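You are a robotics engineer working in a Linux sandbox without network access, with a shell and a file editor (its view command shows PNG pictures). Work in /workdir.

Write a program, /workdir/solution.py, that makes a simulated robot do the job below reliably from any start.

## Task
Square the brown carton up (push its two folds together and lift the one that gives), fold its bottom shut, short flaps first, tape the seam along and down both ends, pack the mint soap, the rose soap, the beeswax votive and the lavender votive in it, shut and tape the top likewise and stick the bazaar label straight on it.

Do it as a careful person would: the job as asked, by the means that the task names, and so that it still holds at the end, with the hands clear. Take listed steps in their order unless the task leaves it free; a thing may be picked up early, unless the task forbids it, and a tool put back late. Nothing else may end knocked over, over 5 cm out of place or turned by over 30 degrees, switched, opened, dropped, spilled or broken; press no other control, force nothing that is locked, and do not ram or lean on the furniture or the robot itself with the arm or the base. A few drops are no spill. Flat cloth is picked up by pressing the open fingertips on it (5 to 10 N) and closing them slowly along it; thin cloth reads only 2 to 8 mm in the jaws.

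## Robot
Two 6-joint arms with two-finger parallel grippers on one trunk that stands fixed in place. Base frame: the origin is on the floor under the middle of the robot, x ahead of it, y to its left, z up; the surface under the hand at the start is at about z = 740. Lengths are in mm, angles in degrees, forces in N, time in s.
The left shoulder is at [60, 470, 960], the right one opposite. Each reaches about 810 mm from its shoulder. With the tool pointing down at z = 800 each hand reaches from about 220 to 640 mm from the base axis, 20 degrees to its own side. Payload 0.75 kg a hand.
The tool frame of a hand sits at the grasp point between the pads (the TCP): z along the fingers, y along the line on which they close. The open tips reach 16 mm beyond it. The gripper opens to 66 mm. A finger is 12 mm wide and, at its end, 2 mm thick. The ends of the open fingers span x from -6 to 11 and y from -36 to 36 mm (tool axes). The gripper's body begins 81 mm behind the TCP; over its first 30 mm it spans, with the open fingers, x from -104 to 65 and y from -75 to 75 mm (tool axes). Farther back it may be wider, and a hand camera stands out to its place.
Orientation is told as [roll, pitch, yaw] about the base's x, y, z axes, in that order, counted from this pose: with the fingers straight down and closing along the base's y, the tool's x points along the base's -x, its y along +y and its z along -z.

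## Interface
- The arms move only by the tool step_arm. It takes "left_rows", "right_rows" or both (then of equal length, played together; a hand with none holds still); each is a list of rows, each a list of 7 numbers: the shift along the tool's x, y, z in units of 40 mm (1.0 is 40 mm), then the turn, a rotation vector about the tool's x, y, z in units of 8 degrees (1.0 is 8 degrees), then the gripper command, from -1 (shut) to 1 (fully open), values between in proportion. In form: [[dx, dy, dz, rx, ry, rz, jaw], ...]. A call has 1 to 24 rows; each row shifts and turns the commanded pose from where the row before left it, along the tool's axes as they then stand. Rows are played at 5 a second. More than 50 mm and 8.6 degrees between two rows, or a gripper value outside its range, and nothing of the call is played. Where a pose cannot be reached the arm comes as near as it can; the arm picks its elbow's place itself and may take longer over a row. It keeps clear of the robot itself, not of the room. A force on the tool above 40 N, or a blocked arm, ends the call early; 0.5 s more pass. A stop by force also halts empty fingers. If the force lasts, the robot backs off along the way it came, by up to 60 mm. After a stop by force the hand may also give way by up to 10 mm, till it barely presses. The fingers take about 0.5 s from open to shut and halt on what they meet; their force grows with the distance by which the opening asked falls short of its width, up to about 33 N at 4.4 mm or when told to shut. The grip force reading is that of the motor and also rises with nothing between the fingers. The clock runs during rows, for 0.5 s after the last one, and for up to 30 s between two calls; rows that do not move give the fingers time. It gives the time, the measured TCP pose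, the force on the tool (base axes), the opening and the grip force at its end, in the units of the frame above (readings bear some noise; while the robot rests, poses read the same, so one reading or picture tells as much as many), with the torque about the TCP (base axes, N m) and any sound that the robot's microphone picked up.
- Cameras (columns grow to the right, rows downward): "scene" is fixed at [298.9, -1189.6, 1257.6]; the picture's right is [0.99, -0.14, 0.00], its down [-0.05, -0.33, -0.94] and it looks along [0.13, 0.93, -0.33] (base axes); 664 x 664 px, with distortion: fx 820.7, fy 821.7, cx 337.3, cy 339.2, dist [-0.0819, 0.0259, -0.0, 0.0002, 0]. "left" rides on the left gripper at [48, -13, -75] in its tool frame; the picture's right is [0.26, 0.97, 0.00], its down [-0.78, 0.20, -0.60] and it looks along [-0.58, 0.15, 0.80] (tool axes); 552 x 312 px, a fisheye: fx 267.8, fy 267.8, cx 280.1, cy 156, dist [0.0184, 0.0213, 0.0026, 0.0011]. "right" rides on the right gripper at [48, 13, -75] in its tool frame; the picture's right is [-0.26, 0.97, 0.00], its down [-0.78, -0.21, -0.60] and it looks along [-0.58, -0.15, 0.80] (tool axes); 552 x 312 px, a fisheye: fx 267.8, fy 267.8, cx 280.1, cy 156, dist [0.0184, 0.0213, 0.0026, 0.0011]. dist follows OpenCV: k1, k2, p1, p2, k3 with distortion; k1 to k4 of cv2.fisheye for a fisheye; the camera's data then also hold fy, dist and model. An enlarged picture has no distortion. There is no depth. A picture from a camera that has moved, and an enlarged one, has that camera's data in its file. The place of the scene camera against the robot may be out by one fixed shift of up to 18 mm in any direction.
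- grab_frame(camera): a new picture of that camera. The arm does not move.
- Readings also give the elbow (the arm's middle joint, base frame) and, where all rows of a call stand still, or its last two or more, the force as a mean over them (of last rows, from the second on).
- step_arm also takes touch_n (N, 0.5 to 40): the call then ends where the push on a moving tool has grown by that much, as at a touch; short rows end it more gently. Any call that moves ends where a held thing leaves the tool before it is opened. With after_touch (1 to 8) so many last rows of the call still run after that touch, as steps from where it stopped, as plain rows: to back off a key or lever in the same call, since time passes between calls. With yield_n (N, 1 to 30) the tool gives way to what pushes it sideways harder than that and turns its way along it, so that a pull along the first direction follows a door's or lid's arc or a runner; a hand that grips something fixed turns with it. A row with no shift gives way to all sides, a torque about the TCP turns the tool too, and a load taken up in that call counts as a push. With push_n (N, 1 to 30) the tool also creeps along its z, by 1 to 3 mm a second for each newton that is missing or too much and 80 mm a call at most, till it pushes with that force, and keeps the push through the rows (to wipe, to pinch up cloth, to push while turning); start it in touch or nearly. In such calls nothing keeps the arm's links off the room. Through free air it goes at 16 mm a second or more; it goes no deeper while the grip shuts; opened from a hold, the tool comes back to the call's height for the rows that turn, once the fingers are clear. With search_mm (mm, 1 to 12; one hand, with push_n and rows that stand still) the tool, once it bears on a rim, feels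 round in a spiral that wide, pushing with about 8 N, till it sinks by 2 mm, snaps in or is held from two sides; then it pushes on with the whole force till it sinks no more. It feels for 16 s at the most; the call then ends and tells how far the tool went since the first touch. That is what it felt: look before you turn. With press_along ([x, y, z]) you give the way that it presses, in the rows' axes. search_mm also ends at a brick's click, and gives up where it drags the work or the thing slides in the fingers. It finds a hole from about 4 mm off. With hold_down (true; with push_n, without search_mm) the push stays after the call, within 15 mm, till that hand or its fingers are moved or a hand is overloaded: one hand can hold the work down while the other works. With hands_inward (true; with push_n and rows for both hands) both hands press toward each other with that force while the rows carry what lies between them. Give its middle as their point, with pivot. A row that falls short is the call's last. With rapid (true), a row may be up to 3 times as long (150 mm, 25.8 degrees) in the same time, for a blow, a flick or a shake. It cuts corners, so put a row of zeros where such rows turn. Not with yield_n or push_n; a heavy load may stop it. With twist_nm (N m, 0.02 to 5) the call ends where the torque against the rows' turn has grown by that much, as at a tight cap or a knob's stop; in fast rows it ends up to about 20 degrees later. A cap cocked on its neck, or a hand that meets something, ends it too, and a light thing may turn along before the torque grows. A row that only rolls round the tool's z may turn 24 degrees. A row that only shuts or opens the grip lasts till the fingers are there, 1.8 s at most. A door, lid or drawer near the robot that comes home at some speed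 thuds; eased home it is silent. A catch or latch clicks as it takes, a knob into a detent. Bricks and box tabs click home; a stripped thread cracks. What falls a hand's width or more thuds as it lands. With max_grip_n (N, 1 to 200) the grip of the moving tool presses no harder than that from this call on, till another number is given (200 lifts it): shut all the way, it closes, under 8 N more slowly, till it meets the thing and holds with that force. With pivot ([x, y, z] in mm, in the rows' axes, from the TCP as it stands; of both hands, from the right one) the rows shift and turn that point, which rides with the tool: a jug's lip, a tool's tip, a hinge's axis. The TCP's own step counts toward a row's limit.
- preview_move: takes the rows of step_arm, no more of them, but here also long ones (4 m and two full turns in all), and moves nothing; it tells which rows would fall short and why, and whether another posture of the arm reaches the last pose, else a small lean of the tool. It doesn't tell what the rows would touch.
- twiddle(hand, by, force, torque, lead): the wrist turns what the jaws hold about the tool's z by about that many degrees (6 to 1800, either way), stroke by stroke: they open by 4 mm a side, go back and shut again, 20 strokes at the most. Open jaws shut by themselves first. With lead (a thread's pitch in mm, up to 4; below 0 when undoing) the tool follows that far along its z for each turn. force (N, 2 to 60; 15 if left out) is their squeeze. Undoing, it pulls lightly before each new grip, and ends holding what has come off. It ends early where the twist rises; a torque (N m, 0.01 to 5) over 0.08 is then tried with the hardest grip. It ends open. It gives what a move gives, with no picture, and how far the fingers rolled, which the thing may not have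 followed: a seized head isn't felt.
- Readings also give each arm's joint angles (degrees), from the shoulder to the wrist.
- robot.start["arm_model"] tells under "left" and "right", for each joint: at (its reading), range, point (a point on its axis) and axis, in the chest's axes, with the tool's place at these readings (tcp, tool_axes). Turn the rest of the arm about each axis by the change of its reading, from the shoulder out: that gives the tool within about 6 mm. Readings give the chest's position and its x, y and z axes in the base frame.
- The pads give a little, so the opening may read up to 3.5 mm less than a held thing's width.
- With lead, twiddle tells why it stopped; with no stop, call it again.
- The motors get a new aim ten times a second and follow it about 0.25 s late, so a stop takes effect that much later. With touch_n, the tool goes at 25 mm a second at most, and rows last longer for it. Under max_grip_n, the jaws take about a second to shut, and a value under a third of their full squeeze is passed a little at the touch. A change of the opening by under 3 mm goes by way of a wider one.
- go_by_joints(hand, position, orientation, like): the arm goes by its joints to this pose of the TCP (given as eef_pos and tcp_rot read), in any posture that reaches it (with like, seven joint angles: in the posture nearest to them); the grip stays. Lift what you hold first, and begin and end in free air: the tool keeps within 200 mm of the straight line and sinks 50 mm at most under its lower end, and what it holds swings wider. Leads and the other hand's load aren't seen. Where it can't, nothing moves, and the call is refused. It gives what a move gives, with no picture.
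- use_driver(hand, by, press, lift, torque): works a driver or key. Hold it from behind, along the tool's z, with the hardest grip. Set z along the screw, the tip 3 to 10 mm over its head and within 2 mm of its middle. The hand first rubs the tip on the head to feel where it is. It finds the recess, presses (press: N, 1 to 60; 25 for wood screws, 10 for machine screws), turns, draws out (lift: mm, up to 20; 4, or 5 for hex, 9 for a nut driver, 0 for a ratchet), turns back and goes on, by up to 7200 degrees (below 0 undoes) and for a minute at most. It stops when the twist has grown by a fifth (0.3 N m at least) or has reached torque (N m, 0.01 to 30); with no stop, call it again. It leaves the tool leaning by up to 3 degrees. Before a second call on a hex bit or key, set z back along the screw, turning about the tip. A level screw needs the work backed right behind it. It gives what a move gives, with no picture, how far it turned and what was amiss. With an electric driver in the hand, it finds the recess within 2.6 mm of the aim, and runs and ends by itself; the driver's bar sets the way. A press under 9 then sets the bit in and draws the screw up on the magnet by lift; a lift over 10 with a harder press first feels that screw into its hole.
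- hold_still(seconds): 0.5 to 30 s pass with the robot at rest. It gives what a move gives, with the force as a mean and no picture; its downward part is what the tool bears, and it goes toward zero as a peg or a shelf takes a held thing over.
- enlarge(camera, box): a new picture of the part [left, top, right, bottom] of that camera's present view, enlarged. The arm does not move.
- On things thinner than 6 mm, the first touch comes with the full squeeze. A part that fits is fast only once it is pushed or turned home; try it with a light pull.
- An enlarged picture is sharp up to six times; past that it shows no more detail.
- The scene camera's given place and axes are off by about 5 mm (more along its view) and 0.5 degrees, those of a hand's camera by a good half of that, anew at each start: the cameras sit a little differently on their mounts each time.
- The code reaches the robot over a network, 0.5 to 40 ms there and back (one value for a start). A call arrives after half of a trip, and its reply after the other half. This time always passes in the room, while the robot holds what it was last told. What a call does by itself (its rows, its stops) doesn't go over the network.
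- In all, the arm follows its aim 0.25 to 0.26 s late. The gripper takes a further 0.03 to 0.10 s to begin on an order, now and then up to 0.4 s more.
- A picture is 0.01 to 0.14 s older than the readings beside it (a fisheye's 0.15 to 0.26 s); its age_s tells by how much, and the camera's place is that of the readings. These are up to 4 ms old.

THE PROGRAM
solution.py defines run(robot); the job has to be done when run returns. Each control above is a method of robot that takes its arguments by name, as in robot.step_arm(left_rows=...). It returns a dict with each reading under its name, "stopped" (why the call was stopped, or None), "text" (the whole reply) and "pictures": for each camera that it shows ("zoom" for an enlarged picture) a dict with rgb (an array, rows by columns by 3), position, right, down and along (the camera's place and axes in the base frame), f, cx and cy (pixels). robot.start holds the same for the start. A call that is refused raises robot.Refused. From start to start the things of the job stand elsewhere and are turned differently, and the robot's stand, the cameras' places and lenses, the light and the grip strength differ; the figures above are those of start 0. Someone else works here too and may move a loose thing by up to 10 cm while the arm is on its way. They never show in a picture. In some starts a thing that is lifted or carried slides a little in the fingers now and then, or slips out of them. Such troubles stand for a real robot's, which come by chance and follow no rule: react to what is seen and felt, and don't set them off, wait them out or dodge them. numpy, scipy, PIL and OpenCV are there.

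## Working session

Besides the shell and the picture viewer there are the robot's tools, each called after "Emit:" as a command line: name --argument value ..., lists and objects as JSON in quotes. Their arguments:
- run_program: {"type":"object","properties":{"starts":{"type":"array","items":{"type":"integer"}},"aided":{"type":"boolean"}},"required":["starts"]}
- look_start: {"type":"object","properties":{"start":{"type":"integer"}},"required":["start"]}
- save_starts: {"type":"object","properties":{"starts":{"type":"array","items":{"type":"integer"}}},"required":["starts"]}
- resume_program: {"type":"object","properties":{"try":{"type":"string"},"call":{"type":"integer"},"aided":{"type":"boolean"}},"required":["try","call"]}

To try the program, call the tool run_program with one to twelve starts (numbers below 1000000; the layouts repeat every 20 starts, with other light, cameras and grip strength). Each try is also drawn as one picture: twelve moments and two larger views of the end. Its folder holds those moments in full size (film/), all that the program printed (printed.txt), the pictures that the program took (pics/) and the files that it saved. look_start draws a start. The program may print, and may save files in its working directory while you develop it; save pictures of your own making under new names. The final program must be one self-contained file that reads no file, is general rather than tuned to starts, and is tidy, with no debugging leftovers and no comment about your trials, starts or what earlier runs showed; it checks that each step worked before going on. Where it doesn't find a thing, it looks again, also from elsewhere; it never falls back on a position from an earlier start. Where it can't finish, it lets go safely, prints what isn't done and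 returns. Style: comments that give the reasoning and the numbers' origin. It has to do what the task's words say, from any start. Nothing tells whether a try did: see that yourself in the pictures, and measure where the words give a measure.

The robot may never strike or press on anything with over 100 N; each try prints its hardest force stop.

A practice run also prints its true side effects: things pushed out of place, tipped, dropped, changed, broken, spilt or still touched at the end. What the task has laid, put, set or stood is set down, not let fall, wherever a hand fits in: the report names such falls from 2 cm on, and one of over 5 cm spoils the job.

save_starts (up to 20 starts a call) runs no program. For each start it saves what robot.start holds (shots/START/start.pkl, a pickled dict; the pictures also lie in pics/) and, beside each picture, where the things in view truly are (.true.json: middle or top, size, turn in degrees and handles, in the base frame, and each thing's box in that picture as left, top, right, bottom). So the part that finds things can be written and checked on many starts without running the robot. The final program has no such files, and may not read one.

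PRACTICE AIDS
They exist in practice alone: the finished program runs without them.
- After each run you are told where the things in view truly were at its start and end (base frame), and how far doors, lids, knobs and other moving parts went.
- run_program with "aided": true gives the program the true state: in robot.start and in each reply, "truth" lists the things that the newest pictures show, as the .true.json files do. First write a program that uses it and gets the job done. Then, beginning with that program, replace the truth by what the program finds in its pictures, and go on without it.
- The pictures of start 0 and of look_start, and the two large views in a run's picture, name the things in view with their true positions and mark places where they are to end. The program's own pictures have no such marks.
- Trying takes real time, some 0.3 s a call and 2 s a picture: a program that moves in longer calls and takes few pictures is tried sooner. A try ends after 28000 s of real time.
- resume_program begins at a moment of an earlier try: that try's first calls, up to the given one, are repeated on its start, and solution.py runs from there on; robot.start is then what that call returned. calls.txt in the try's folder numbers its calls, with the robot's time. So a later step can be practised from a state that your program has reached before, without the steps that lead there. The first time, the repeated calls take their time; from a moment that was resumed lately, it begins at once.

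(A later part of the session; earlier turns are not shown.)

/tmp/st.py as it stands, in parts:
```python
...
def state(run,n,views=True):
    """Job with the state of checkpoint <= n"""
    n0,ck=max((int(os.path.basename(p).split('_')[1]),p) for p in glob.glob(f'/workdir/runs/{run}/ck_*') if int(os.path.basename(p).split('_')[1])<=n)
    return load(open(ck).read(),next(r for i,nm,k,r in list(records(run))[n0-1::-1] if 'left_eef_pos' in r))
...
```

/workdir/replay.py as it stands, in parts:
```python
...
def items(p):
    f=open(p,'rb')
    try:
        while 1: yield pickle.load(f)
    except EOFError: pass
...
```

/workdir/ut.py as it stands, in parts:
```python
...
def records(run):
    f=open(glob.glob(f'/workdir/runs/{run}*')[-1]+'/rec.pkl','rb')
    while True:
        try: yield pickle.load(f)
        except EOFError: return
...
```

```bash
cd /workdir && sed -n '/\[870\] is_taped/,$p' runs/091_start54/log.txt | cut -c1-260 | head -120
```

```text
    [870] is_taped True 0
[870] t=1654 shut and tape the top | inside nan -46.0 tilt nan walls [87.4, 87.4, 92.6] bottom [89.7, 89.7, 90.0, 90.0] top [90.0, 90.1, 90.3, 90.1]
  [871] peel_label
  [878] STOP stopped in row 4 (left hand): the force on the tool passed its limit at 40 N (th
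[878] trouble in lay the label on : the left hand was stopped: stopped in row 4 (left hand): the force on the tool passed its limit at 40 N (the readings are from after the stop); the commanded pose is now the measured one
   [885] see [ 397. -197.  133.   92.   94.   73.   90.   92.] 0.53 118
   [887] see [ 398. -198.  133.   92.   93.   82.   90.   91.] 0.73 219
  [899] peel_label
  [911] STOP stopped in row 5 (left hand): the held thing left the tool; the commanded pose i
   [915] see [ 398. -197.  133.   92.   93.   72.   90.   87.] 0.74 104
    [922] see_label (None, np.float64(133.34383394997985), array([ 397.9, -196.8,  844.8]), {'centre': [598.0, -45.0, 740.0], 'yaw': -67.0, 'tilt': 180}) 0
  [922] peel_label
   [945] see [ 398. -198.  133.   92.   93.   72.   90.   79.] 0.75 106
    [952] see_label (None, np.float64(133.08988240793187), array([ 397.6, -197.6,  844.8]), {'centre': [598.0, -45.0, 740.0], 'yaw': -67.0, 'tilt': 180}) 0
[952] CAP lay the label on peel_label
```

```bash
cd /workdir && cat fin/04arm.py
```

```text
# ---------------------------------------------------------------- driving the arms

# The joints' friction and give, from readings in free air and against the table.
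DEAD_BAND = vec(0.14, 0.62, 0.4, 0.2, 0.22, 0.2)      # how far a joint trails its command
SAG = vec(0, -0.8, -0.42, 0, 0, 0)                    # what the arm's own weight adds to that
STIFF = vec(72, 330, 280, 40, 80, 20)                 # N m a radian
ROW_MM, ROW_DEG = 36.0, 6.2      # a row's limits (50 mm, 8.6 degrees), less room for the lead on friction
OPEN, SHUT = 66.0, 0.0
NO_LOAD = np.zeros((0, 4))      # a load is a list of balls in the tool's frame

# A wanted pose with the jaws' opening and the force to push with; what is left out stays as it was.
Row = namedtuple("Row", "p R jaw push q", defaults=(None,) * 5)
STAY = Row()
Plan = namedtuple("Plan", "hand way qs gap worth")


def tip_row(tip, R, jaw=None, push=None):
    return Row(tcp(tip, R), R, jaw, push)


class Errors(namedtuple("Errors", "joints shift camera tilt")):
    """How an arm truly differs from its readings: its joints' zeros, its shoulder's place and its camera's mount."""

    @classmethod
    def of(cls, x):
        return cls(*np.split(x, [6, 9, 12]))

    def true_pose(self, hand, p, R, q):
        (p0, R0), (p1, R1) = tool_pose(hand, q), tool_pose(hand, q + self.joints)
        return p + p1 - p0 + self.shift, R1 @ R0.T @ R


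class Arm:
    """One arm: where it truly is (at, axes), what is wanted (p, R, q), and the command sent to get that."""

    def __init__(self, hand, reply):
        self.hand, self.errors = hand, Errors.of(np.zeros(15))
        self.bias, self.trim, self.push, self.load = SAG, np.zeros(6), NIL, NO_LOAD
        self.jaw = min(OPEN, reply[hand + "_opening"])
        self.read(reply)
        self.restart(*self.neutral())

    def read(self, reply):
        h = self.hand
        self.reading = (vec(*reply[h + "_eef_pos"]),
                        Rotation.from_euler("xyz", reply[h + "_tcp_rot"], degrees=True).as_matrix() @ DOWN,
                        np.delete(vec(*reply[h + "_joint angles"]), 2))
        self.opening = reply[h + "_opening"]
        self.correct(self.errors)

    def correct(self, errors):
        self.errors = errors
        self.at, self.axes = errors.true_pose(self.hand, *self.reading)
        self.joints = self.reading[2] + errors.joints

    @property
    def tip(self):
        return self.at + self.axes[:, 2] * 16

    @property
    def busy(self):
        return self.push.any() or len(self.load) > 0

    def pose(self, q):
        p, R = tool_pose(self.hand, q)
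        return p + self.errors.shift, R

    def posture(self, p, R, like):
        return nearest_posture(self.hand, p - self.errors.shift, R, like)

    def command(self, q, lead=0.0):
        return tool_pose(self.hand, q - self.errors.joints + self.bias + self.trim + lead)

    def present(self):
        """The posture that puts the tool where it stands; near the wrist's dead point, the joints as read."""
        found = postures(self.hand, self.at - self.errors.shift, self.axes)
        return next((q for q in found if np.abs(q - self.joints).max() < 10), self.joints)

    def neutral(self):
        """The command that would hold the tool where it stands."""
        return self.command(self.present())

    def restart(self, p, R):
        """The command is known to be this pose; what is wanted is where the tool stands."""
        self.sent, self.push = (p, R), NIL
        self.p, self.R, self.q = self.at, self.axes, self.joints
        q = nearest_posture(self.hand, p, R, self.reading[2])
        self.lead = np.zeros(6) if q is None else np.clip((q - self.reading[2] - self.bias - self.trim) / DEAD_BAND, -1, 1)

    def resync(self, share=1.0):
        """After a move through free air, the command must be about the one that leaves the tool here.

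        The rows only tell changes, so what is known of the command drifts, by a degree in a thousand calls.
        """
        (p0, R0), (p, R) = self.sent, self.command(self.present(), self.lead * DEAD_BAND)
        self.sent = p0 + (p - p0) * share, R0 @ from_rotvec(rotvec(R0.T @ R) * share)
        if share == 1:
            self.p, self.R, self.q = self.at, self.axes, self.present()

    def balls(self, jaw=None):
        return np.vstack([hand_balls(self.hand, max(self.jaw, self.opening) if jaw is None else jaw), self.load])

    def filled(self, way):
        """The way from the wanted pose on, with nothing left out."""
        rows = [Row(self.p, self.R, self.jaw, self.push)]
        for row in way:
            rows.append(Row(*(old if new is None else new for old, new in zip(rows[-1], row))))
        return rows

    def glide(self, start, goal, jaw, speed):
        """Rows that turn all joints evenly to a posture, which also passes the wrist's dead point."""
        marks = np.linspace(0, 1, 41)
        places, axes = self.pose(start + (goal - start) * marks[:, None])
        spins = np.array([norm(rotvec(a.T @ b)) for a, b in zip(axes, axes[1:])])
        cost = np.maximum(norm(np.diff(places, axis=0)) / min(ROW_MM, speed / 5), spins / ROW_DEG)
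        total = np.r_[0, np.cumsum(np.maximum(cost, np.abs(goal - start).max() / 40 / 12) + 1e-6)]
        ts = np.interp(np.linspace(0, total[-1], math.ceil(total[-1]) + 1)[1:], total, marks)
        return [Row(*self.pose(q), jaw, NIL, q) for q in start + (goal - start) * ts[:, None]]

    def steps(self, rows):
        """Each wanted row with its posture, its lead on the friction and its command."""
        last, lead, steps = self.q, self.lead, []
        for row in rows:
            q = self.posture(row.p, row.R, last) if row.q is None else row.q
            if q is None or np.abs(q - last).max() > 45:
                raise Trouble(f"the {self.hand} arm cannot reach {np.round(row.p)} that way")
            lead = np.clip(lead + (q - last) / 0.12, -1, 1)
            # To push, each joint is told to go on by as much as it gives under that force.
            elbow, wrist, axes, _ = chain(self.hand, q)
            levers = row.p - np.array([shoulder(self.hand)] * 2 + [elbow] + [wrist] * 3)
            give = np.degrees(np.cross(axes, levers) @ row.push / 1000 / STIFF)
            steps.append((row._replace(q=q), lead, self.command(q, lead * DEAD_BAND + give)))
            last = q
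        return steps

    def encode(self, steps):
        """The steps as step_arm takes them, and the commands that they come to within its limits."""
        (p0, R0), rows, commands = self.sent, [], []
        for row, _, (p, R) in steps:
            shift, spin = R0.T @ (p - p0), rotvec(R0.T @ R)
            shift, spin = shift * 49.5 / max(norm(shift), 49.5), spin * 8.5 / max(norm(spin), 8.5)
            p0, R0 = p0 + R0 @ shift, R0 @ from_rotvec(spin)
            rows.append([float(a) for a in (*shift / 40, *spin / 8, np.clip(row.jaw / 33 - 1, -1, 1))])
            commands.append((p0, R0))
        return rows, commands

    def played(self, steps, commands, stop, short):
        (self.p, self.R, self.jaw, self.push, self.q), self.lead, _ = steps[-1]
        self.sent = commands[-1]
        if stop or short and not self.push.any():      # the command is then the measured pose
            self.restart(*self.neutral())


class Body:
    """The robot's calls, with both arms' true poses kept in the base frame."""

    def __init__(self, robot):
        self.robot, self.room, self.heard = robot, Room(), ""
        self.arms = {hand: Arm(hand, robot.start) for hand in SIDE}
        self.left, self.right = self.arms.values()

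    def call(self, name, **arguments):
        try:
            reply = getattr(self.robot, name)(**arguments)
        except self.robot.Refused as refusal:
            raise Trouble(f"a call was refused: {refusal}") from refusal
        if "left_eef_pos" in reply:
            for arm in self.arms.values():
                arm.read(reply)
        self.heard += f"{reply.get('heard') or ''} "
        return reply

    def play(self, rows, may_stop=False, **options):
        """Plays wanted rows for one hand or both. A stop is Trouble, or else its reason is returned."""
        while any(rows.values()):
            steps = {hand: self.arms[hand].steps(some)[:24] for hand, some in rows.items()}
            coded = {hand: self.arms[hand].encode(some) for hand, some in steps.items()}
            reply = self.call("step_arm", **{hand + "_rows": coded[hand][0] for hand in rows}, **options)
            # A row that falls short is the call's last too; the rows after it are still tried.
            stop, short = reply["stopped"], {key.split()[0]: why for key, why in reply.items() if "out of reach" in key}
            named = re.search(r"row (\d+)", f"{stop} {short}")
            count = int(named.group(1)) if named else 24
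            for hand in rows:
                self.arms[hand].played(steps[hand][:count], coded[hand][1][:count], stop, hand in short)
            # A flap that springs from between the fingers also stops the call, which is no harm.
            if stop and ("left the tool" not in stop or any(len(self.arms[hand].load) for hand in rows)):
                if may_stop:
                    return stop
                raise Trouble(f"the {' and '.join(rows)} hand was stopped: {stop}")
            rows = {hand: some[count:] for hand, some in rows.items()}
        return None

    def together(self, ways, speed=60.0, **options):
        """Moves the hands along straight legs, leg by leg in step."""
        rows = {hand: [] for hand in ways}
        ways = [self.arms[hand].filled(way) for hand, way in ways.items()]
        for legs in zip(*(zip(way, way[1:]) for way in ways)):
            spins = [rotvec(a.R.T @ b.R) for a, b in legs]
            n = math.ceil(max(*(norm(b.p - a.p) / min(ROW_MM, speed / 5) for a, b in legs),
                              *(norm(spin) / ROW_DEG for spin in spins), 1) - 1e-6)
            for some, (a, b), spin in zip(rows.values(), legs, spins):
                some += [Row(a.p + (b.p - a.p) * t, a.R @ from_rotvec(spin * t), b.jaw, a.push + (b.push - a.push) * t)
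                         for t in np.arange(1, n + 1) / n]
        return self.play(rows, **options)

    def move(self, hand, *way, **options):
        return self.together({hand: way}, **options)

    def other(self, hand):
        """The balls round the other arm."""
        arm = self.left if hand == "right" else self.right
        points, radii = arm_balls(arm.hand, arm.q, arm.balls())
        return points[0], radii

    def choose(self, hand, options, jaw=SHUT, skip=(), enough=20.0, other=None):
        """Of several (way, merit), the one that the arm follows best and with most room; None if it reaches none."""
        best, balls = None, self.arms[hand].balls(jaw)
        for way, merit in sorted(options, key=lambda option: -option[1]):
            if best and merit + enough <= best.worth:
                break
            way = self.arms[hand].filled(way)[1:] if any(row.p is None or row.R is None for row in way) else way
            strain, qs = follow(hand, way)
            if qs is not None and not (best and merit + enough - 20 * strain <= best.worth):
                # The table's height is known well, so the hand may come 15 mm nearer to it than to other things.
                gap = min(gaps.min() + 15 * (name == "table")
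                          for name, gaps in self.room.gaps(hand, qs, balls, other, skip).items())
                # A millimetre of overlap weighs three times as much as one of spare room.
                worth = merit + min(gap, enough) + 2 * min(gap, 0) - 20 * strain - norm(qs[0] - self.arms[hand].q) / 100
                if not best or worth > best.worth:
                    best = Plan(hand, way, qs, gap, worth)
        return best

    def go(self, hand, row, like=None, speed=200.0):
        """Goes to a pose through free air, round what stands in the room."""
        arm = self.arms[hand]
        jaw, arm.trim = arm.jaw if row.jaw is None else row.jaw, np.zeros(6)
        if np.abs(arm.joints - arm.q).max() > 20:      # the wrist has gone the other way round its dead point
            arm.resync()
        goal = arm.posture(row.p, row.R, arm.q if like is None else like)
        for _ in range(3):
            balls = arm.balls(max(jaw, arm.opening))
            vias = goal is not None and self.room.route(hand, arm.q, goal, balls, self.other(hand))
            if not vias:
                raise Trouble(f"the {hand} arm finds no way to {np.round(row.p)}")
            rows = [each for a, b in zip([arm.q] + vias, vias) for each in arm.glide(a, b, jaw, speed)]
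            self.play({hand: rows + rows[-1:]})
            there = norm(arm.at - row.p) < 16 and np.abs(arm.joints - goal).max() < 5
            arm.resync(0.25 if there else 1)
            if there:
                return
        raise Trouble(f"the {hand} arm stays short of {np.round(row.p)}")

    def settle(self, *hands):
        """In free air: takes out what is left between the wanted pose and the true one."""
        for _ in range(3):
            arms = [arm for arm in map(self.arms.get, hands) if norm(arm.p - arm.at) > 1.5]
            if not arms:
                return
            for arm in arms:
                error = arm.q - arm.joints
                off = np.abs(error) > 0.14
                # Only a joint that was pulled the right way and fell short needs more, and only at this place.
                arm.trim = np.clip(arm.trim + np.where(off & (arm.lead * error > 0), error, 0), -1, 1)
                arm.lead = np.where(off, np.sign(error), arm.lead)
            self.together({arm.hand: [STAY] for arm in arms})

    def begin(self, plan, what):
        """Goes to the start of a planned way and returns that way."""
        if plan is None:
            raise Trouble(f"no way is found to {what}")
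        self.go(plan.hand, plan.way[0], plan.qs[0])
        self.settle(plan.hand)
        return plan.way

    def feel(self, hand, direction, reach, step=3.0, lag=3.0):
        """Steps along a direction and tells whether the hand was held up; it is left pressing by about lag mm.

        Friction makes the force reading jump by 10 N in free air, so a touch is told by the tool falling
        behind its command instead; and as a joint may stick for one step, it has to do so twice.
        """
        arm = self.arms[hand]
        behind = [(arm.p - arm.at) @ direction] * 3
        for _ in range(math.ceil(reach / step) + 2):
            if self.move(hand, Row(arm.p + direction * step), may_stop=True):
                return True
            behind.append((arm.p - arm.at) @ direction)
            excess = behind[-1] - np.median(behind[-5:-2])
            if excess > max(lag, 1.3 * step) and min(np.diff(behind[-3:])) > 0.5 * step:
                self.move(hand, Row(arm.p - direction * (excess - lag)))
                return True
        return False

    def look(self, hand):
        arm = self.arms[hand]
        view = View(self.call("grab_frame", camera=hand)["pictures"][hand], hand, *arm.reading).corrected(arm.errors)
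        for each in self.arms.values():
            points, radii = arm_balls(each.hand, each.joints, hand_balls(each.hand, each.opening))
            view.hide(points[0], radii)
        return view
```

```bash
cd /workdir && cat fin/02room.py; cat /tmp/st.py; cat mk.sh; ls runs/091_start54 runs/091_start54/film
```

```text
# ---------------------------------------------------------------- keeping clear of things

Box = namedtuple("Box", "p R half round", defaults=(False,))      # a round one is a cylinder about its z
TABLE_Z = 740.0


def block(centre, yaw, size, is_round=False):
    return Box(vec(*centre), turn(Z, yaw), vec(*size) / 2, is_round)


def moved(boxes, p, R):
    return [box._replace(p=p + R @ box.p, R=R @ box.R) for box in boxes]


def box_gaps(box, points):
    d = np.abs((points - box.p) @ box.R)
    if box.round:
        d = np.stack([norm(d[..., :2]), 0 * d[..., 0], d[..., 2]], -1)
    d = d - box.half
    return norm(np.maximum(d, 0)) + np.minimum(d.max(-1), 0)


def hand_balls(hand, jaw):
    """Balls (x, y, z, radius) in the tool's frame that cover the hand, as measured on enlarged pictures."""
    balls = [(48, -13 * SIDE[hand], -75, 18), (-55, 0, -128, 20), (-92, 9, -114, 21), (-92, -9, -114, 21),
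             (0, 0, -130, 35), (0, 0, -165, 33), (0, 0, -200, 38)]
    for s in (-1, 1):
        y = jaw / 2
        balls += [(2, s * (y + 1), 10, 6), (2, s * (y + 4), -6, 11), (0, s * (y + 5), -72, 16)]
        for x in (-1, 1):
            balls += [(7 * x, s * (y + 10), -28, 12), (16 * x, s * (y + 13), -52, 14),
                      (18 * x, s * 20, -96, 18), (12 * x, s * 58, -96, 18)]
    return np.array(balls, float)


def arm_balls(hand, qs, carried):
    """Centres and radii of the balls round a forearm, its hand and what that carries, for a stack of postures."""
    elbow, wrist, _, R = chain(hand, np.atleast_2d(qs))
    on_hand = (wrist + R @ Z * HAND)[:, None] + carried[:, :3] @ R.transpose(0, 2, 1)
    on_arm = elbow[:, None] + (wrist - elbow)[:, None] * np.arange(7)[:, None] / 7
    return np.concatenate([on_hand, on_arm], 1), np.concatenate([carried[:, 3], np.full(7, 36.0)])


class Room(dict):
    """The things to keep clear of, as lists of boxes by name."""

    def __init__(self):
        # The robot's own stand ends 172 ahead of its middle and is 833 high; the arms refuse to come within 10 of it.
        super().__init__(table=[block((600, 0, TABLE_Z - 200), 0, (2000, 3000, 400))],
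                         stand=[block((-128, 0, 633), 0, (620, 1400, 420))])

    def gaps(self, hand, qs, carried, other=None, skip=()):
        """The least gap to each thing (and to the other arm's balls), for each posture."""
        points, radii = arm_balls(hand, qs, carried)
        found = {name: np.min([(box_gaps(box, points) - radii).min(1) for box in boxes], 0)
                 for name, boxes in self.items() if not name.startswith(tuple(skip))}
        if other is not None:
            found["other arm"] = (norm(points[:, :, None] - other[0]) - radii[:, None] - other[1]).min((1, 2))
        return found

    def route(self, hand, start, goal, carried, other, margin=28.0):
        """Postures to pass through from start to goal with that margin, which dwindles only near the ends."""
        weight = vec(1, 1, 0.8, 0.3, 0.45, 0.25)      # about how far each joint moves the hand
        ends = np.array([start, goal])
        at_ends = np.array(list(self.gaps(hand, ends, carried, other).values()))
        end_points = arm_balls(hand, ends, carried)[0]

        def free(qs):
            gaps = np.array(list(self.gaps(hand, qs, carried, other).values()))
            away = norm(arm_balls(hand, qs, carried)[0][:, None] - end_points).max(-1)
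            return np.all(gaps >= np.minimum(margin, (at_ends[:, None] - 3 + 0.15 * away).min(-1)), axis=0)

        def length(*qs):
            return sum(norm((b - a) * weight) for a, b in zip(qs, qs[1:]))

        def joined(a, b):
            return free(np.linspace(a, b, int(length(a, b) / 1.5) + 2)).all()

        if joined(start, goal):
            return [goal]
        rng = np.random.default_rng(0)
        for spread in (10, 20, 35):
            vias = start + (goal - start) * rng.uniform(-0.1, 1.1, (300, 1)).clip(0, 1)
            vias = np.clip(vias + rng.normal(0, spread, (300, 6)), Q_LOW + 8, Q_HIGH - 8)
            vias = vias[vias[:, 2] > 30]
            firsts, lasts = [], []
            for q in sorted(vias[free(vias)], key=lambda via: length(start, via, goal))[:80]:
                reached, leads_on = joined(start, q), joined(q, goal)
                if reached and leads_on:
                    return [q, goal]
                firsts += [q] * int(reached)
                lasts += [q] * int(leads_on)
            for a, b in sorted(product(firsts, lasts), key=lambda pair: length(start, *pair, goal))[:80]:
                if joined(a, b):
                    return [a, b, goal]
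        return None
import sys; sys.path.insert(0,'/workdir')
from flib import *
import base64,zlib
def state(run,n,views=True):
    """Job with the state of checkpoint <= n"""
    n0,ck=max((int(os.path.basename(p).split('_')[1]),p) for p in glob.glob(f'/workdir/runs/{run}/ck_*') if int(os.path.basename(p).split('_')[1])<=n)
    return load(open(ck).read(),next(r for i,nm,k,r in list(records(run))[n0-1::-1] if 'left_eef_pos' in r))
def load(text,start):
    class Rb: pass
    Rb.start=start; s=Job(Rb)
    def full(kind,v):
        if kind=='Carton': c=Carton.__new__(Carton); c.__dict__.update(v); return c
        return globals()[kind](*v) if kind else v
    d,room,arms=pickle.loads(zlib.decompress(base64.b64decode(text)))
    s.__dict__.update({k:full(*v) for k,v in d.items()}); s.room.clear(); s.room.update({n:[full(*x) for x in bs] for n,bs in room.items()})
    for h,a in s.arms.items(): a.__dict__.update({k:full(*v) for k,v in arms[h].items()}); a.read(start)
    return s
#!/bin/bash
# mk.sh exp.py [checkpoint file]
(cat fin/*.py dev.py; echo "STATE = '$([ -n "$2" ] && cat $2)'"; cat $1) > solution.py; python3 -m py_compile solution.py && echo ok $2
runs/091_start54:
calls.txt
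ck_121_1.txt
ck_130_2.txt
ck_211_3.txt
ck_384_4.txt
ck_403_5.txt
ck_44_0.txt
ck_457_6.txt
ck_487_7.txt
ck_544_8.txt
ck_573_9.txt
ck_625_10.txt
ck_694_11.txt
ck_871_12.txt
film
film.png
log.txt
pics
printed.txt
rec.pkl
s384_bottom.jpg
s625_votive.jpg
s871_hetop.jpg
s953_cap.jpg
solution.py
tape.pkl
views.pkl

runs/091_start54/film:
00_0s.png
01_61s.png
02_116s.png
03_190s.png
04_299s.png
05_468s.png
06_652s.png
07_869s.png
08_1070s.png
09_1323s.png
10_1550s.png
11_1853s.png
```

```bash
cd /tmp && cat > q1.py <<'E'
from st import *
run='091_start54'
np.set_printoptions(precision=1,suppress=True,linewidth=200)
for i,nm,k,r in records(run):
    if 870<=i<=914 and 'left_eef_pos' in r:
        print(i,nm,[ (kk,len(v)) for kk,v in k.items() if 'rows' in kk],r['t'],r['left_eef_pos'],r['left_tcp_rot'],r['left_wrist_force'],r['left_opening'],r['left_joint angles'],(r.get('stopped') or '')[:70], r.get('heard'))
    elif 870<=i<=914: print(i,nm,k)
b=state(run,871)
print(b.places)
for n,bs in b.room.items():
    for x in bs: print(n,x.p,x.half)
E
python3 q1.py; cat /workdir/dev.py /workdir/all.py
```

```text
870 grab_frame {'camera': 'left'}
871 enlarge {'camera': 'scene', 'box': [289, 235, 498, 445]}
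872 step_arm [('left_rows', 21)] 1659.0 [549.2, 90.5, 957.9] [-2.6, 60.4, 175.9] [-4.1, 3.7, 2.6] 65.6 [50.0, 33.7, 0.0, 79.9, -71.4, 43.8, -87.1]  None
873 grab_frame {'camera': 'left'}
874 step_arm [('left_rows', 17)] 1663.0 [527.4, 10.3, 855.5] [72.4, -8.4, -96.5] [-5.0, 8.6, 5.1] 35.8 [57.0, 52.2, 0.0, 75.1, -102.0, 46.4, 44.2]  None
875 grab_frame {'camera': 'left'}
876 step_arm [('left_rows', 5)] 1664.5 [558.6, 25.7, 815.9] [72.2, -8.3, -96.2] [-6.1, 8.6, 5.1] 35.8 [53.2, 58.3, 0.0, 71.1, -106.6, 44.1, 47.7]  None
877 step_arm [('left_rows', 1)] 1665.2 [559.3, 24.5, 817.6] [72.3, -8.4, -96.3] [0.2, -0.8, -1.6] 35.8 [53.2, 58.3, 0.0, 70.7, -106.4, 44.0, 47.3]  None
878 step_arm [('left_rows', 7)] 1666.6 [585.7, 35.4, 822.3] [72.8, -8.2, -96.2] [1.8, -2.6, 0.6] 6.3 [50.3, 59.3, 0.0, 67.9, -107.3, 41.7, 45.8] stopped in row 4 (left hand): the force on the tool passed its limit a None
879 step_arm [('left_rows', 10)] 1669.3 [584.6, 35.9, 920.6] [71.8, -7.5, -96.1] [1.8, -2.9, -4.9] 0.5 [50.3, 47.3, 0.0, 70.0, -94.5, 39.5, 29.2]  None
880 step_arm [('left_rows', 15)] 1672.8 [322.6, 242.7, 1088.4] [1.5, -21.4, -70.9] [6.6, -5.6, 3.1] 0.5 [34.4, -14.3, 0.0, 102.6, 11.8, 73.7, -37.8]  None
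881 step_arm [('left_rows', 1)] 1674.8 [321.8, 242.9, 1086.9] [1.2, -21.3, -70.8] [5.1, -4.5, 1.0] 65.9 [34.4, -14.3, 0.0, 102.9, 11.9, 73.7, -37.8]  None
882 grab_frame {'camera': 'left'}
883 step_arm [('right_rows', 24)] 1680.1 [321.4, 243.3, 1086.9] [1.2, -21.3, -70.8] [5.2, -3.0, 1.2] 65.9 [34.3, -14.4, 0.0, 102.9, 12.0, 73.7, -37.8]  None
884 step_arm [('right_rows', 4)] 1681.4 [321.3, 243.3, 1087.0] [1.2, -21.3, -70.8] [3.3, -3.8, 0.2] 65.9 [34.3, -14.4, 0.0, 103.0, 12.0, 73.7, -37.8]  None
885 grab_frame {'camera': 'right'}
886 step_arm [('right_rows', 17)] 1691.9 [320.7, 243.7, 1087.3] [1.2, -21.4, -70.8] [2.2, -2.8, -0.1] 65.9 [34.3, -14.6, 0.0, 103.0, 12.0, 73.8, -37.8]  None
887 grab_frame {'camera': 'right'}
888 step_arm [('right_rows', 13)] 1696.1 [320.6, 243.8, 1087.5] [1.2, -21.4, -70.8] [2.2, -1.7, -0.2] 65.9 [34.3, -14.6, 0.0, 103.0, 12.0, 73.8, -37.8]  None
889 step_arm [('left_rows', 22)] 1701.1 [546.2, 89.0, 954.5] [-2.4, 60.1, 176.0] [-6.5, 8.0, 1.5] 65.9 [50.3, 33.8, 0.0, 80.3, -71.2, 43.8, -86.8]  None
890 grab_frame {'camera': 'left'}
891 step_arm [('left_rows', 6)] 1704.2 [396.0, 127.3, 973.5] [-0.9, 40.7, -162.1] [5.2, -8.9, -2.4] 65.9 [61.1, 19.7, 0.0, 89.3, -43.4, 69.5, -85.3]  None
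892 grab_frame {'camera': 'left'}
893 step_arm [('left_rows', 19)] 1708.6 [323.7, 242.7, 1088.9] [1.8, -21.3, -70.7] [7.0, -4.6, 0.9] 65.9 [34.5, -14.2, 0.0, 102.4, 11.4, 73.7, -37.3]  None
894 step_arm [('right_rows', 14)] 1711.9 [323.3, 242.9, 1088.8] [1.6, -21.3, -70.6] [3.9, -4.0, 0.8] 65.9 [34.5, -14.2, 0.0, 102.4, 11.5, 73.7, -37.3]  None
895 grab_frame {'camera': 'right'}
896 step_arm [('right_rows', 21)] 1717.7 [322.9, 243.0, 1088.5] [1.6, -21.3, -70.6] [4.1, -3.6, 1.2] 65.9 [34.5, -14.3, 0.0, 102.6, 11.5, 73.7, -37.4]  None
897 grab_frame {'camera': 'right'}
898 step_arm [('right_rows', 20)] 1722.3 [322.6, 243.2, 1088.5] [1.5, -21.3, -70.6] [3.1, -2.9, 1.9] 65.9 [34.5, -14.4, 0.0, 102.6, 11.5, 73.8, -37.4]  None
899 grab_frame {'camera': 'right'}
900 step_arm [('right_rows', 24)] 1729.8 [322.2, 243.7, 1088.7] [1.5, -21.3, -70.6] [2.6, -1.9, 0.2] 65.9 [34.4, -14.4, 0.0, 102.7, 11.6, 73.8, -37.4]  None
901 step_arm [('right_rows', 4)] 1731.1 [322.2, 243.7, 1088.8] [1.5, -21.3, -70.6] [2.6, -2.1, 0.0] 65.9 [34.4, -14.5, 0.0, 102.7, 11.6, 73.8, -37.4]  None
902 step_arm [('left_rows', 22)] 1736.0 [551.6, 97.5, 955.3] [-3.0, 60.1, 175.5] [-6.9, 7.0, 2.0] 65.9 [49.2, 33.2, 0.0, 81.1, -71.6, 42.9, -87.2]  None
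903 grab_frame {'camera': 'left'}
904 step_arm [('left_rows', 6)] 1739.1 [398.1, 126.8, 974.7] [-0.8, 40.8, -162.0] [5.5, -10.2, -2.4] 65.9 [60.9, 19.8, 0.0, 88.9, -43.4, 69.6, -85.7]  None
905 grab_frame {'camera': 'left'}
906 step_arm [('left_rows', 17)] 1743.2 [530.8, 17.4, 857.2] [72.2, -8.5, -95.7] [-3.6, 4.3, 3.4] 36.1 [56.4, 51.5, 0.0, 75.9, -101.7, 46.4, 44.2]  None
907 grab_frame {'camera': 'left'}
908 step_arm [('left_rows', 5)] 1744.7 [562.7, 33.5, 816.3] [72.0, -8.4, -95.6] [-7.3, 8.9, 5.0] 36.1 [52.5, 57.8, 0.0, 72.1, -107.0, 43.9, 48.3]  None
909 step_arm [('left_rows', 1)] 1745.5 [562.2, 32.2, 817.1] [72.4, -8.2, -96.1] [6.8, -7.1, -4.0] 36.1 [52.5, 57.8, 0.0, 72.1, -107.7, 44.0, 48.5]  None
910 step_arm [('left_rows', 7)] 1747.6 [589.7, 44.5, 817.8] [72.6, -7.5, -96.2] [-15.9, 13.3, 9.4] 3.9 [49.4, 59.1, 0.0, 69.2, -109.0, 41.3, 46.9]  None
911 step_arm [('left_rows', 24)] 1749.0 [579.8, 41.3, 826.0] [72.2, -7.8, -95.9] [-6.2, 6.1, 3.9] 0.1 [50.4, 57.3, 0.0, 71.0, -107.3, 42.0, 46.2] stopped in row 5 (left hand): the held thing left the tool; the comman None
912 step_arm [('left_rows', 19)] 1753.3 [526.1, 13.9, 973.5] [72.4, -7.5, -95.7] [1.4, -1.3, -5.9] 0.1 [57.1, 39.4, 0.0, 74.3, -88.1, 46.1, 24.2]  None
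913 step_arm [('right_rows', 24)] 1758.7 [526.5, 13.6, 976.6] [72.6, -7.8, -95.7] [2.9, -1.9, -5.1] 0.1 [57.1, 39.2, 0.0, 74.1, -88.1, 46.2, 24.1]  None
914 step_arm [('right_rows', 4)] 1760.0 [526.4, 13.6, 977.1] [72.6, -7.8, -95.7] [2.3, -3.6, -4.4] 0.1 [57.1, 39.2, 0.0, 74.1, -88.1, 46.2, 24.1]  None
{'label': array([640.2,  59. ,  24.3]), 'mint soap': array([ 399.9, -150.1,  -24.2,    6.8]), 'rose soap': array([ 401.5, -237.7,  155. ,    6.8]), 'beeswax votive': array([ 442.4, -184.6,  180.6,    6.8]), 'lavender votive': array([ 352.6, -208.3,  364.3,    6.8]), 'tape gun': array([ 500.8, -490.2,   17.7])}
table [600.   0. 540.] [1000. 1500.  200.]
stand [-128.    0.  633.] [310. 700. 210.]
leaflet [951.3   0.  859.5] [200. 300. 250.]
label [640.2  59.  815. ] [57.  38.   0.3]
label [663.9  69.7 777. ] [59. 60. 37.]
carton wall 0 [ 321.8 -117.2  792.4] [ 1.7 76.  47.3]
carton wall 0 [ 348.3 -143.7  745.9] [ 1.7 73.5 37.5]
carton flap 0 [ 348.3 -143.6  837.2] [ 1.7 73.5 37.5]
carton wall 1 [ 343.4 -253.2  792.4] [  1.7 111.   50.7]
carton wall 1 [ 370.7 -228.   736.8] [  1.7 108.5  37.5]
carton flap 1 [ 370.6 -228.   848.5] [  1.7 108.5  37.5]
carton wall 2 [ 473.7 -281.   792.4] [ 1.7 76.  47.3]
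carton wall 2 [ 447.2 -254.5  743.4] [ 1.7 73.5 37.5]
carton flap 2 [ 447.2 -254.5  839.6] [ 1.7 73.5 37.5]
carton wall 3 [ 452.1 -145.   792.4] [  1.7 111.   50.7]
carton wall 3 [ 424.6 -170.4  740.6] [  1.7 108.5  37.5]
carton flap 3 [ 424.6 -170.4  842.2] [  1.7 108.5  37.5]
mint soap [ 399.9 -150.1  759.8] [23. 35. 13.]
rose soap [ 401.5 -237.7  759.8] [23. 35. 13.]
beeswax votive [ 442.4 -184.6  764.8] [24. 24. 18.]
lavender votive [ 352.6 -208.3  764.8] [24. 24. 18.]
tape gun [ 532.4 -470.7  769. ] [55. 55. 29.]
tape gun [ 419.7 -534.3  769. ] [62.8 11.  17. ]
tape gun [ 611.5 -491.7  769. ] [48.5 27.5 29. ]


import pickle, base64, time, zlib
np.set_printoptions(suppress=True, linewidth=200, precision=1)
LOG = open('log.txt', 'w'); REC = open('rec.pkl', 'wb'); VIEWS = open('views.pkl', 'wb')
def log(*a): print(*a, file=LOG, flush=True)
Base = [c for c in list(globals().values()) if isinstance(c, type) and issubclass(c, Body)][-1]
class Dev(Base):
    def __init__(s, robot):
        s.n = 0; s.truth = {}; s.fresh = set(); s.stage = ''; s.t = 0
        for t in robot.start.get('truth') or []: s.truth[t['name']] = t
        super().__init__(robot)
    def call(s, name, **k):
        s.n += 1
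        r = super().call(name, **k); s.t = r.get('t', s.t)
        pickle.dump((s.n, name, k, {a: x for a, x in r.items() if a not in ('pictures', 'arm_model', 'text')}), REC); REC.flush()
        if r.get('pictures'): s.fresh = set(t['name'] for t in r.get('truth') or [])
        for t in r.get('truth') or []: s.truth[t['name']] = t
        if set((r.get('heard') or 'rip').split(', ')) - {'rip'}: log(f'  [{s.n}] heard', r['heard'])
        for a in r:
            if 'out of reach' in a: log(f'  [{s.n}] SHORT',a[:5],r[a][:90])
        if r.get('stopped'): log(f'  [{s.n}] STOP', r['stopped'][:80])
        if name == 'grab_frame' and k['camera'] != 'scene':
            h = k['camera']
            pickle.dump(dict(n=s.n, stage=s.stage, hand=h, pic=r['pictures'][h], truth=copy.deepcopy(s.truth), fresh=s.fresh,
                             arms={a.hand: (a.reading, a.opening, np.concatenate(a.errors)) for a in s.arms.values()}), VIEWS); VIEWS.flush()
        return r
    def fit_carton(s, *a):
        f = super().fit_carton(*a); log(f'   [{s.n}] see', f.x.round()[:8], round(f.share, 2), f.count); return f
    def begin(s, plan, what):
        if plan and (plan.gap < 3 or plan.worth < -16 or what.startswith('set')):
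            z = plan.way[0].R[:, 2]; log(f'   [{s.n}] {plan.hand} {what}: gap {plan.gap:.0f} worth {plan.worth:.0f} az {azimuth(z):.0f} lean {np.degrees(np.arccos(-z[2])):.0f}')
        return super().begin(plan, what)
    def save(s, tag):
        """checkpoint for resume"""
        d = {k: v for k, v in s.__dict__.items() if k not in ('robot', 'arms', 'left', 'right', 'room', 'views')}
        plain = lambda v: ('Carton', v.__dict__) if isinstance(v, Carton) else ('Box', tuple(v)) if isinstance(v, Box) else ('Errors', tuple(v)) if isinstance(v, Errors) else ('Row', tuple(v)) if isinstance(v, Row) else ('', v)
        state = ({k: plain(v) for k, v in d.items()}, {n: [plain(x) for x in bs] for n, bs in s.room.items()}, {h: {k: plain(v) for k, v in a.__dict__.items()} for h, a in s.arms.items()})
        open(f'ck_{s.n}_{tag}.txt', 'w').write(base64.b64encode(zlib.compress(pickle.dumps(state))).decode())
    def load(s, text):
        def full(kind, v):
            if kind == 'Carton': c = Carton.__new__(Carton); c.__dict__.update(v); return c
            return globals()[kind](*v) if kind else v
        d, room, arms = pickle.loads(zlib.decompress(base64.b64decode(text)))
        s.__dict__.update({k: full(*v) for k, v in d.items()}); s.room.clear(); s.room.update({n: [full(*x) for x in bs] for n, bs in room.items()})
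        for h, a in s.arms.items(): a.__dict__.update({k: full(*v) for k, v in arms[h].items()}); a.read(s.robot.start)
    def snap(s, name, centre, half=230):
        if not hasattr(s, 'scene'): s.scene = {k: v for k, v in s.call('grab_frame', camera='scene')['pictures']['scene'].items() if k != 'rgb'}
        c = s.scene; d = centre - vec(*c['position']); d = vec(d @ c['right'], d @ c['down'], d @ c['along']); px = d[:2] / d[2] * c['f'] + vec(c['cx'], c['cy'])
        r = min(c['f'] * half / norm(d), 331); px = np.clip(px, r, 663 - r)
        im = s.call('enlarge', camera='scene', box=[int(a) for a in (*(px - r), *(px + r))])['pictures']['zoom']['rgb']
        cv2.imwrite(f's{s.n:03d}_{name}.jpg', np.asarray(im)[..., ::-1])
    def tell(s, tag=''):
        T = s.truth; g = lambda n, k='now': T.get('brown carton ' + n, {}).get(k, np.nan)
        log(f'[{s.n}] t={s.t:.0f} {tag} | inside', np.array(g('inside', 'centre')), g('inside', 'yaw'), 'tilt', g('inside', 'tilt'), 'walls', [g(n + ' wall') for n in ('left', 'right', 'back')],
            'bottom', [g(n + ' bottom flap') for n in ('left', 'right', 'front', 'back')], 'top', [g(n + ' top flap') for n in ('left', 'right', 'front', 'back')])
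def guarded(f):
    def run(robot):
        b = Dev(robot)
        if STATE: b.load(STATE)
        try: f(b)
        except Trouble as e: log(f'[{b.n}] TROUBLE', b.stage, e); b.snap('trouble', vec(420, -200, 820), 380)
        except KeyboardInterrupt as e: log(f'[{b.n}] CAP',b.stage,e); b.snap('cap', vec(420, -200, 820), 300)
        except Exception: import traceback; log(traceback.format_exc()[-900:])
    return run
def guninfo(b, tag=''):
    t = b.truth['red tape gun']; a = b.right; p, R = b.gun; f = getattr(b, 'gun_fit', None)
    log(f'[{b.n}] gun', tag, 'fresh', 'red tape gun' in b.fresh, 'true in tool', a.axes.T @ (vec(*t['centre']) - a.at), 'fit', p, f and (f.x, round(f.share, 2), f.count), 'o', a.opening)
    log('     ', {k: v for k, v in t.items() if k not in ('name', 'box')})
def traced(name,fmt):
    f=getattr(Dev,name)
    def g(s,*a,**k):
        h=len(s.heard); r=f(s,*a,**k); log(f'    [{s.n}]',name,fmt(s,a,r),s.heard[h:].count('rip') if name!='lay_strip' else ''); return r
    setattr(Dev,name,g)
def unfolded(b,v):
    c=b.carton; s,u=np.meshgrid(np.arange(-200,200,.5),np.arange(-60,60,.5))
    P=c.top+np.clip(s,-113.4,113.4)[...,None]*c.R[:,0]+u[...,None]*c.R[:,1]-Z*np.maximum(np.abs(s)-113.4,0)[...,None]
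    px=v.pixels(P).astype(np.float32); im=cv2.remap(v.rgb[...,::-1],px[...,0],px[...,1],cv2.INTER_CUBIC)
    for x in range(-180,201,20): cv2.putText(im,str(x),((x+200)*2-10,10),0,.3,(0,0,0))
    return im
@guarded
def run(b):
    steps=b.steps(); first=getattr(b,'done',0)
    for i,(what,step) in list(enumerate(steps))[first:]:
        def logged():
            try: step()
            except Trouble as e: log(f'[{b.n}] trouble in',what,':',e); raise
        b.stage=what
        if b.t>2700: raise KeyboardInterrupt('time')
        try: b.attempt(logged)
        except (Trouble,KeyboardInterrupt) as e:
            if not (7<=i<=10 or i==12): raise
            log(f'[{b.n}] SKIP',what,e); b.snap('skip',b.carton.p+Z*20,250); b.let_go()
        b.done=i+1; b.__dict__.pop('gun_fit',None)
        if i in (3,6,11,12): b.tell(what)
        if 7<=i<=10:
            t=b.truth.get(what[9:],{}); c=b.carton; log(f'[{b.n}] t={b.t:.0f}',what,(vec(*t.get('centre',NIL))-c.p)@c.R,'yaw',round(wrap(t.get('yaw',0)-c.yaw)),'tilt',t.get('tilt'))
        if i in (4,10,12,14): b.snap(what[-6:].replace(' ',''),b.carton.p+Z*20,200)
        b.save(str(i))
    log(f'[{b.n}] t={b.t:.0f} DONE')
traced('is_taped',lambda s,a,r:r)
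traced('press_wall',lambda s,a,r:r[3])
traced('steer',lambda s,a,r:round(s.aside))
traced('fit_gun',lambda s,a,r:(r.x.round(),round(r.share,2)))
traced('see_packed',lambda s,a,r:r)
traced('see_label',lambda s,a,r:(r,s.carton.yaw,s.carton.top,{k:v for k,v in s.truth.get('bazaar label',{}).items() if k in('centre','yaw','tilt')}))
for _n in ('bend','crease_short','carry','push_open','lay_strip','peel_label','take','pull_apart'):
    def _w(name):
        f=getattr(Dev,name)
        def g(s,*a,**k):
            s.count=getattr(s,'count',{}); key=(s.stage,name,a[:2] if name=='bend' else a[:1] if name=='take' else 0); s.count[key]=s.count.get(key,0)+1
            if s.count[key]>dict(carry=5,lay_strip=3,crease_short=5,take=5).get(name,3): raise KeyboardInterrupt(name)
            log(f'  [{s.n}]',name,*[x for x in a if isinstance(x,(str,int,bool))]); return f(s,*a,**k)
        setattr(Dev,name,g)
    _w(_n)
_roll=Dev.roll
def _r(s,*m,**k):
    h=len(s.heard); w=_roll(s,*m,**k); s.tr=getattr(s,'tr',[])+[(s.n,m[-1],w.round(),s.right.opening,s.heard[h:].strip())]; pickle.dump(s.tr,open('tape.pkl','wb')); return w
Dev.roll=_r
_tc=tape_contrast
def tape_contrast(v,c):
    d=_tc(v,c); log('    contrast',v.hand,*[f'{np.nanmin(x)*100:.0f}/{np.isnan(x).sum()}' if np.isfinite(x).any() else '-' for x in (d[:15],d[15:86],d[86:])]); return d
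```

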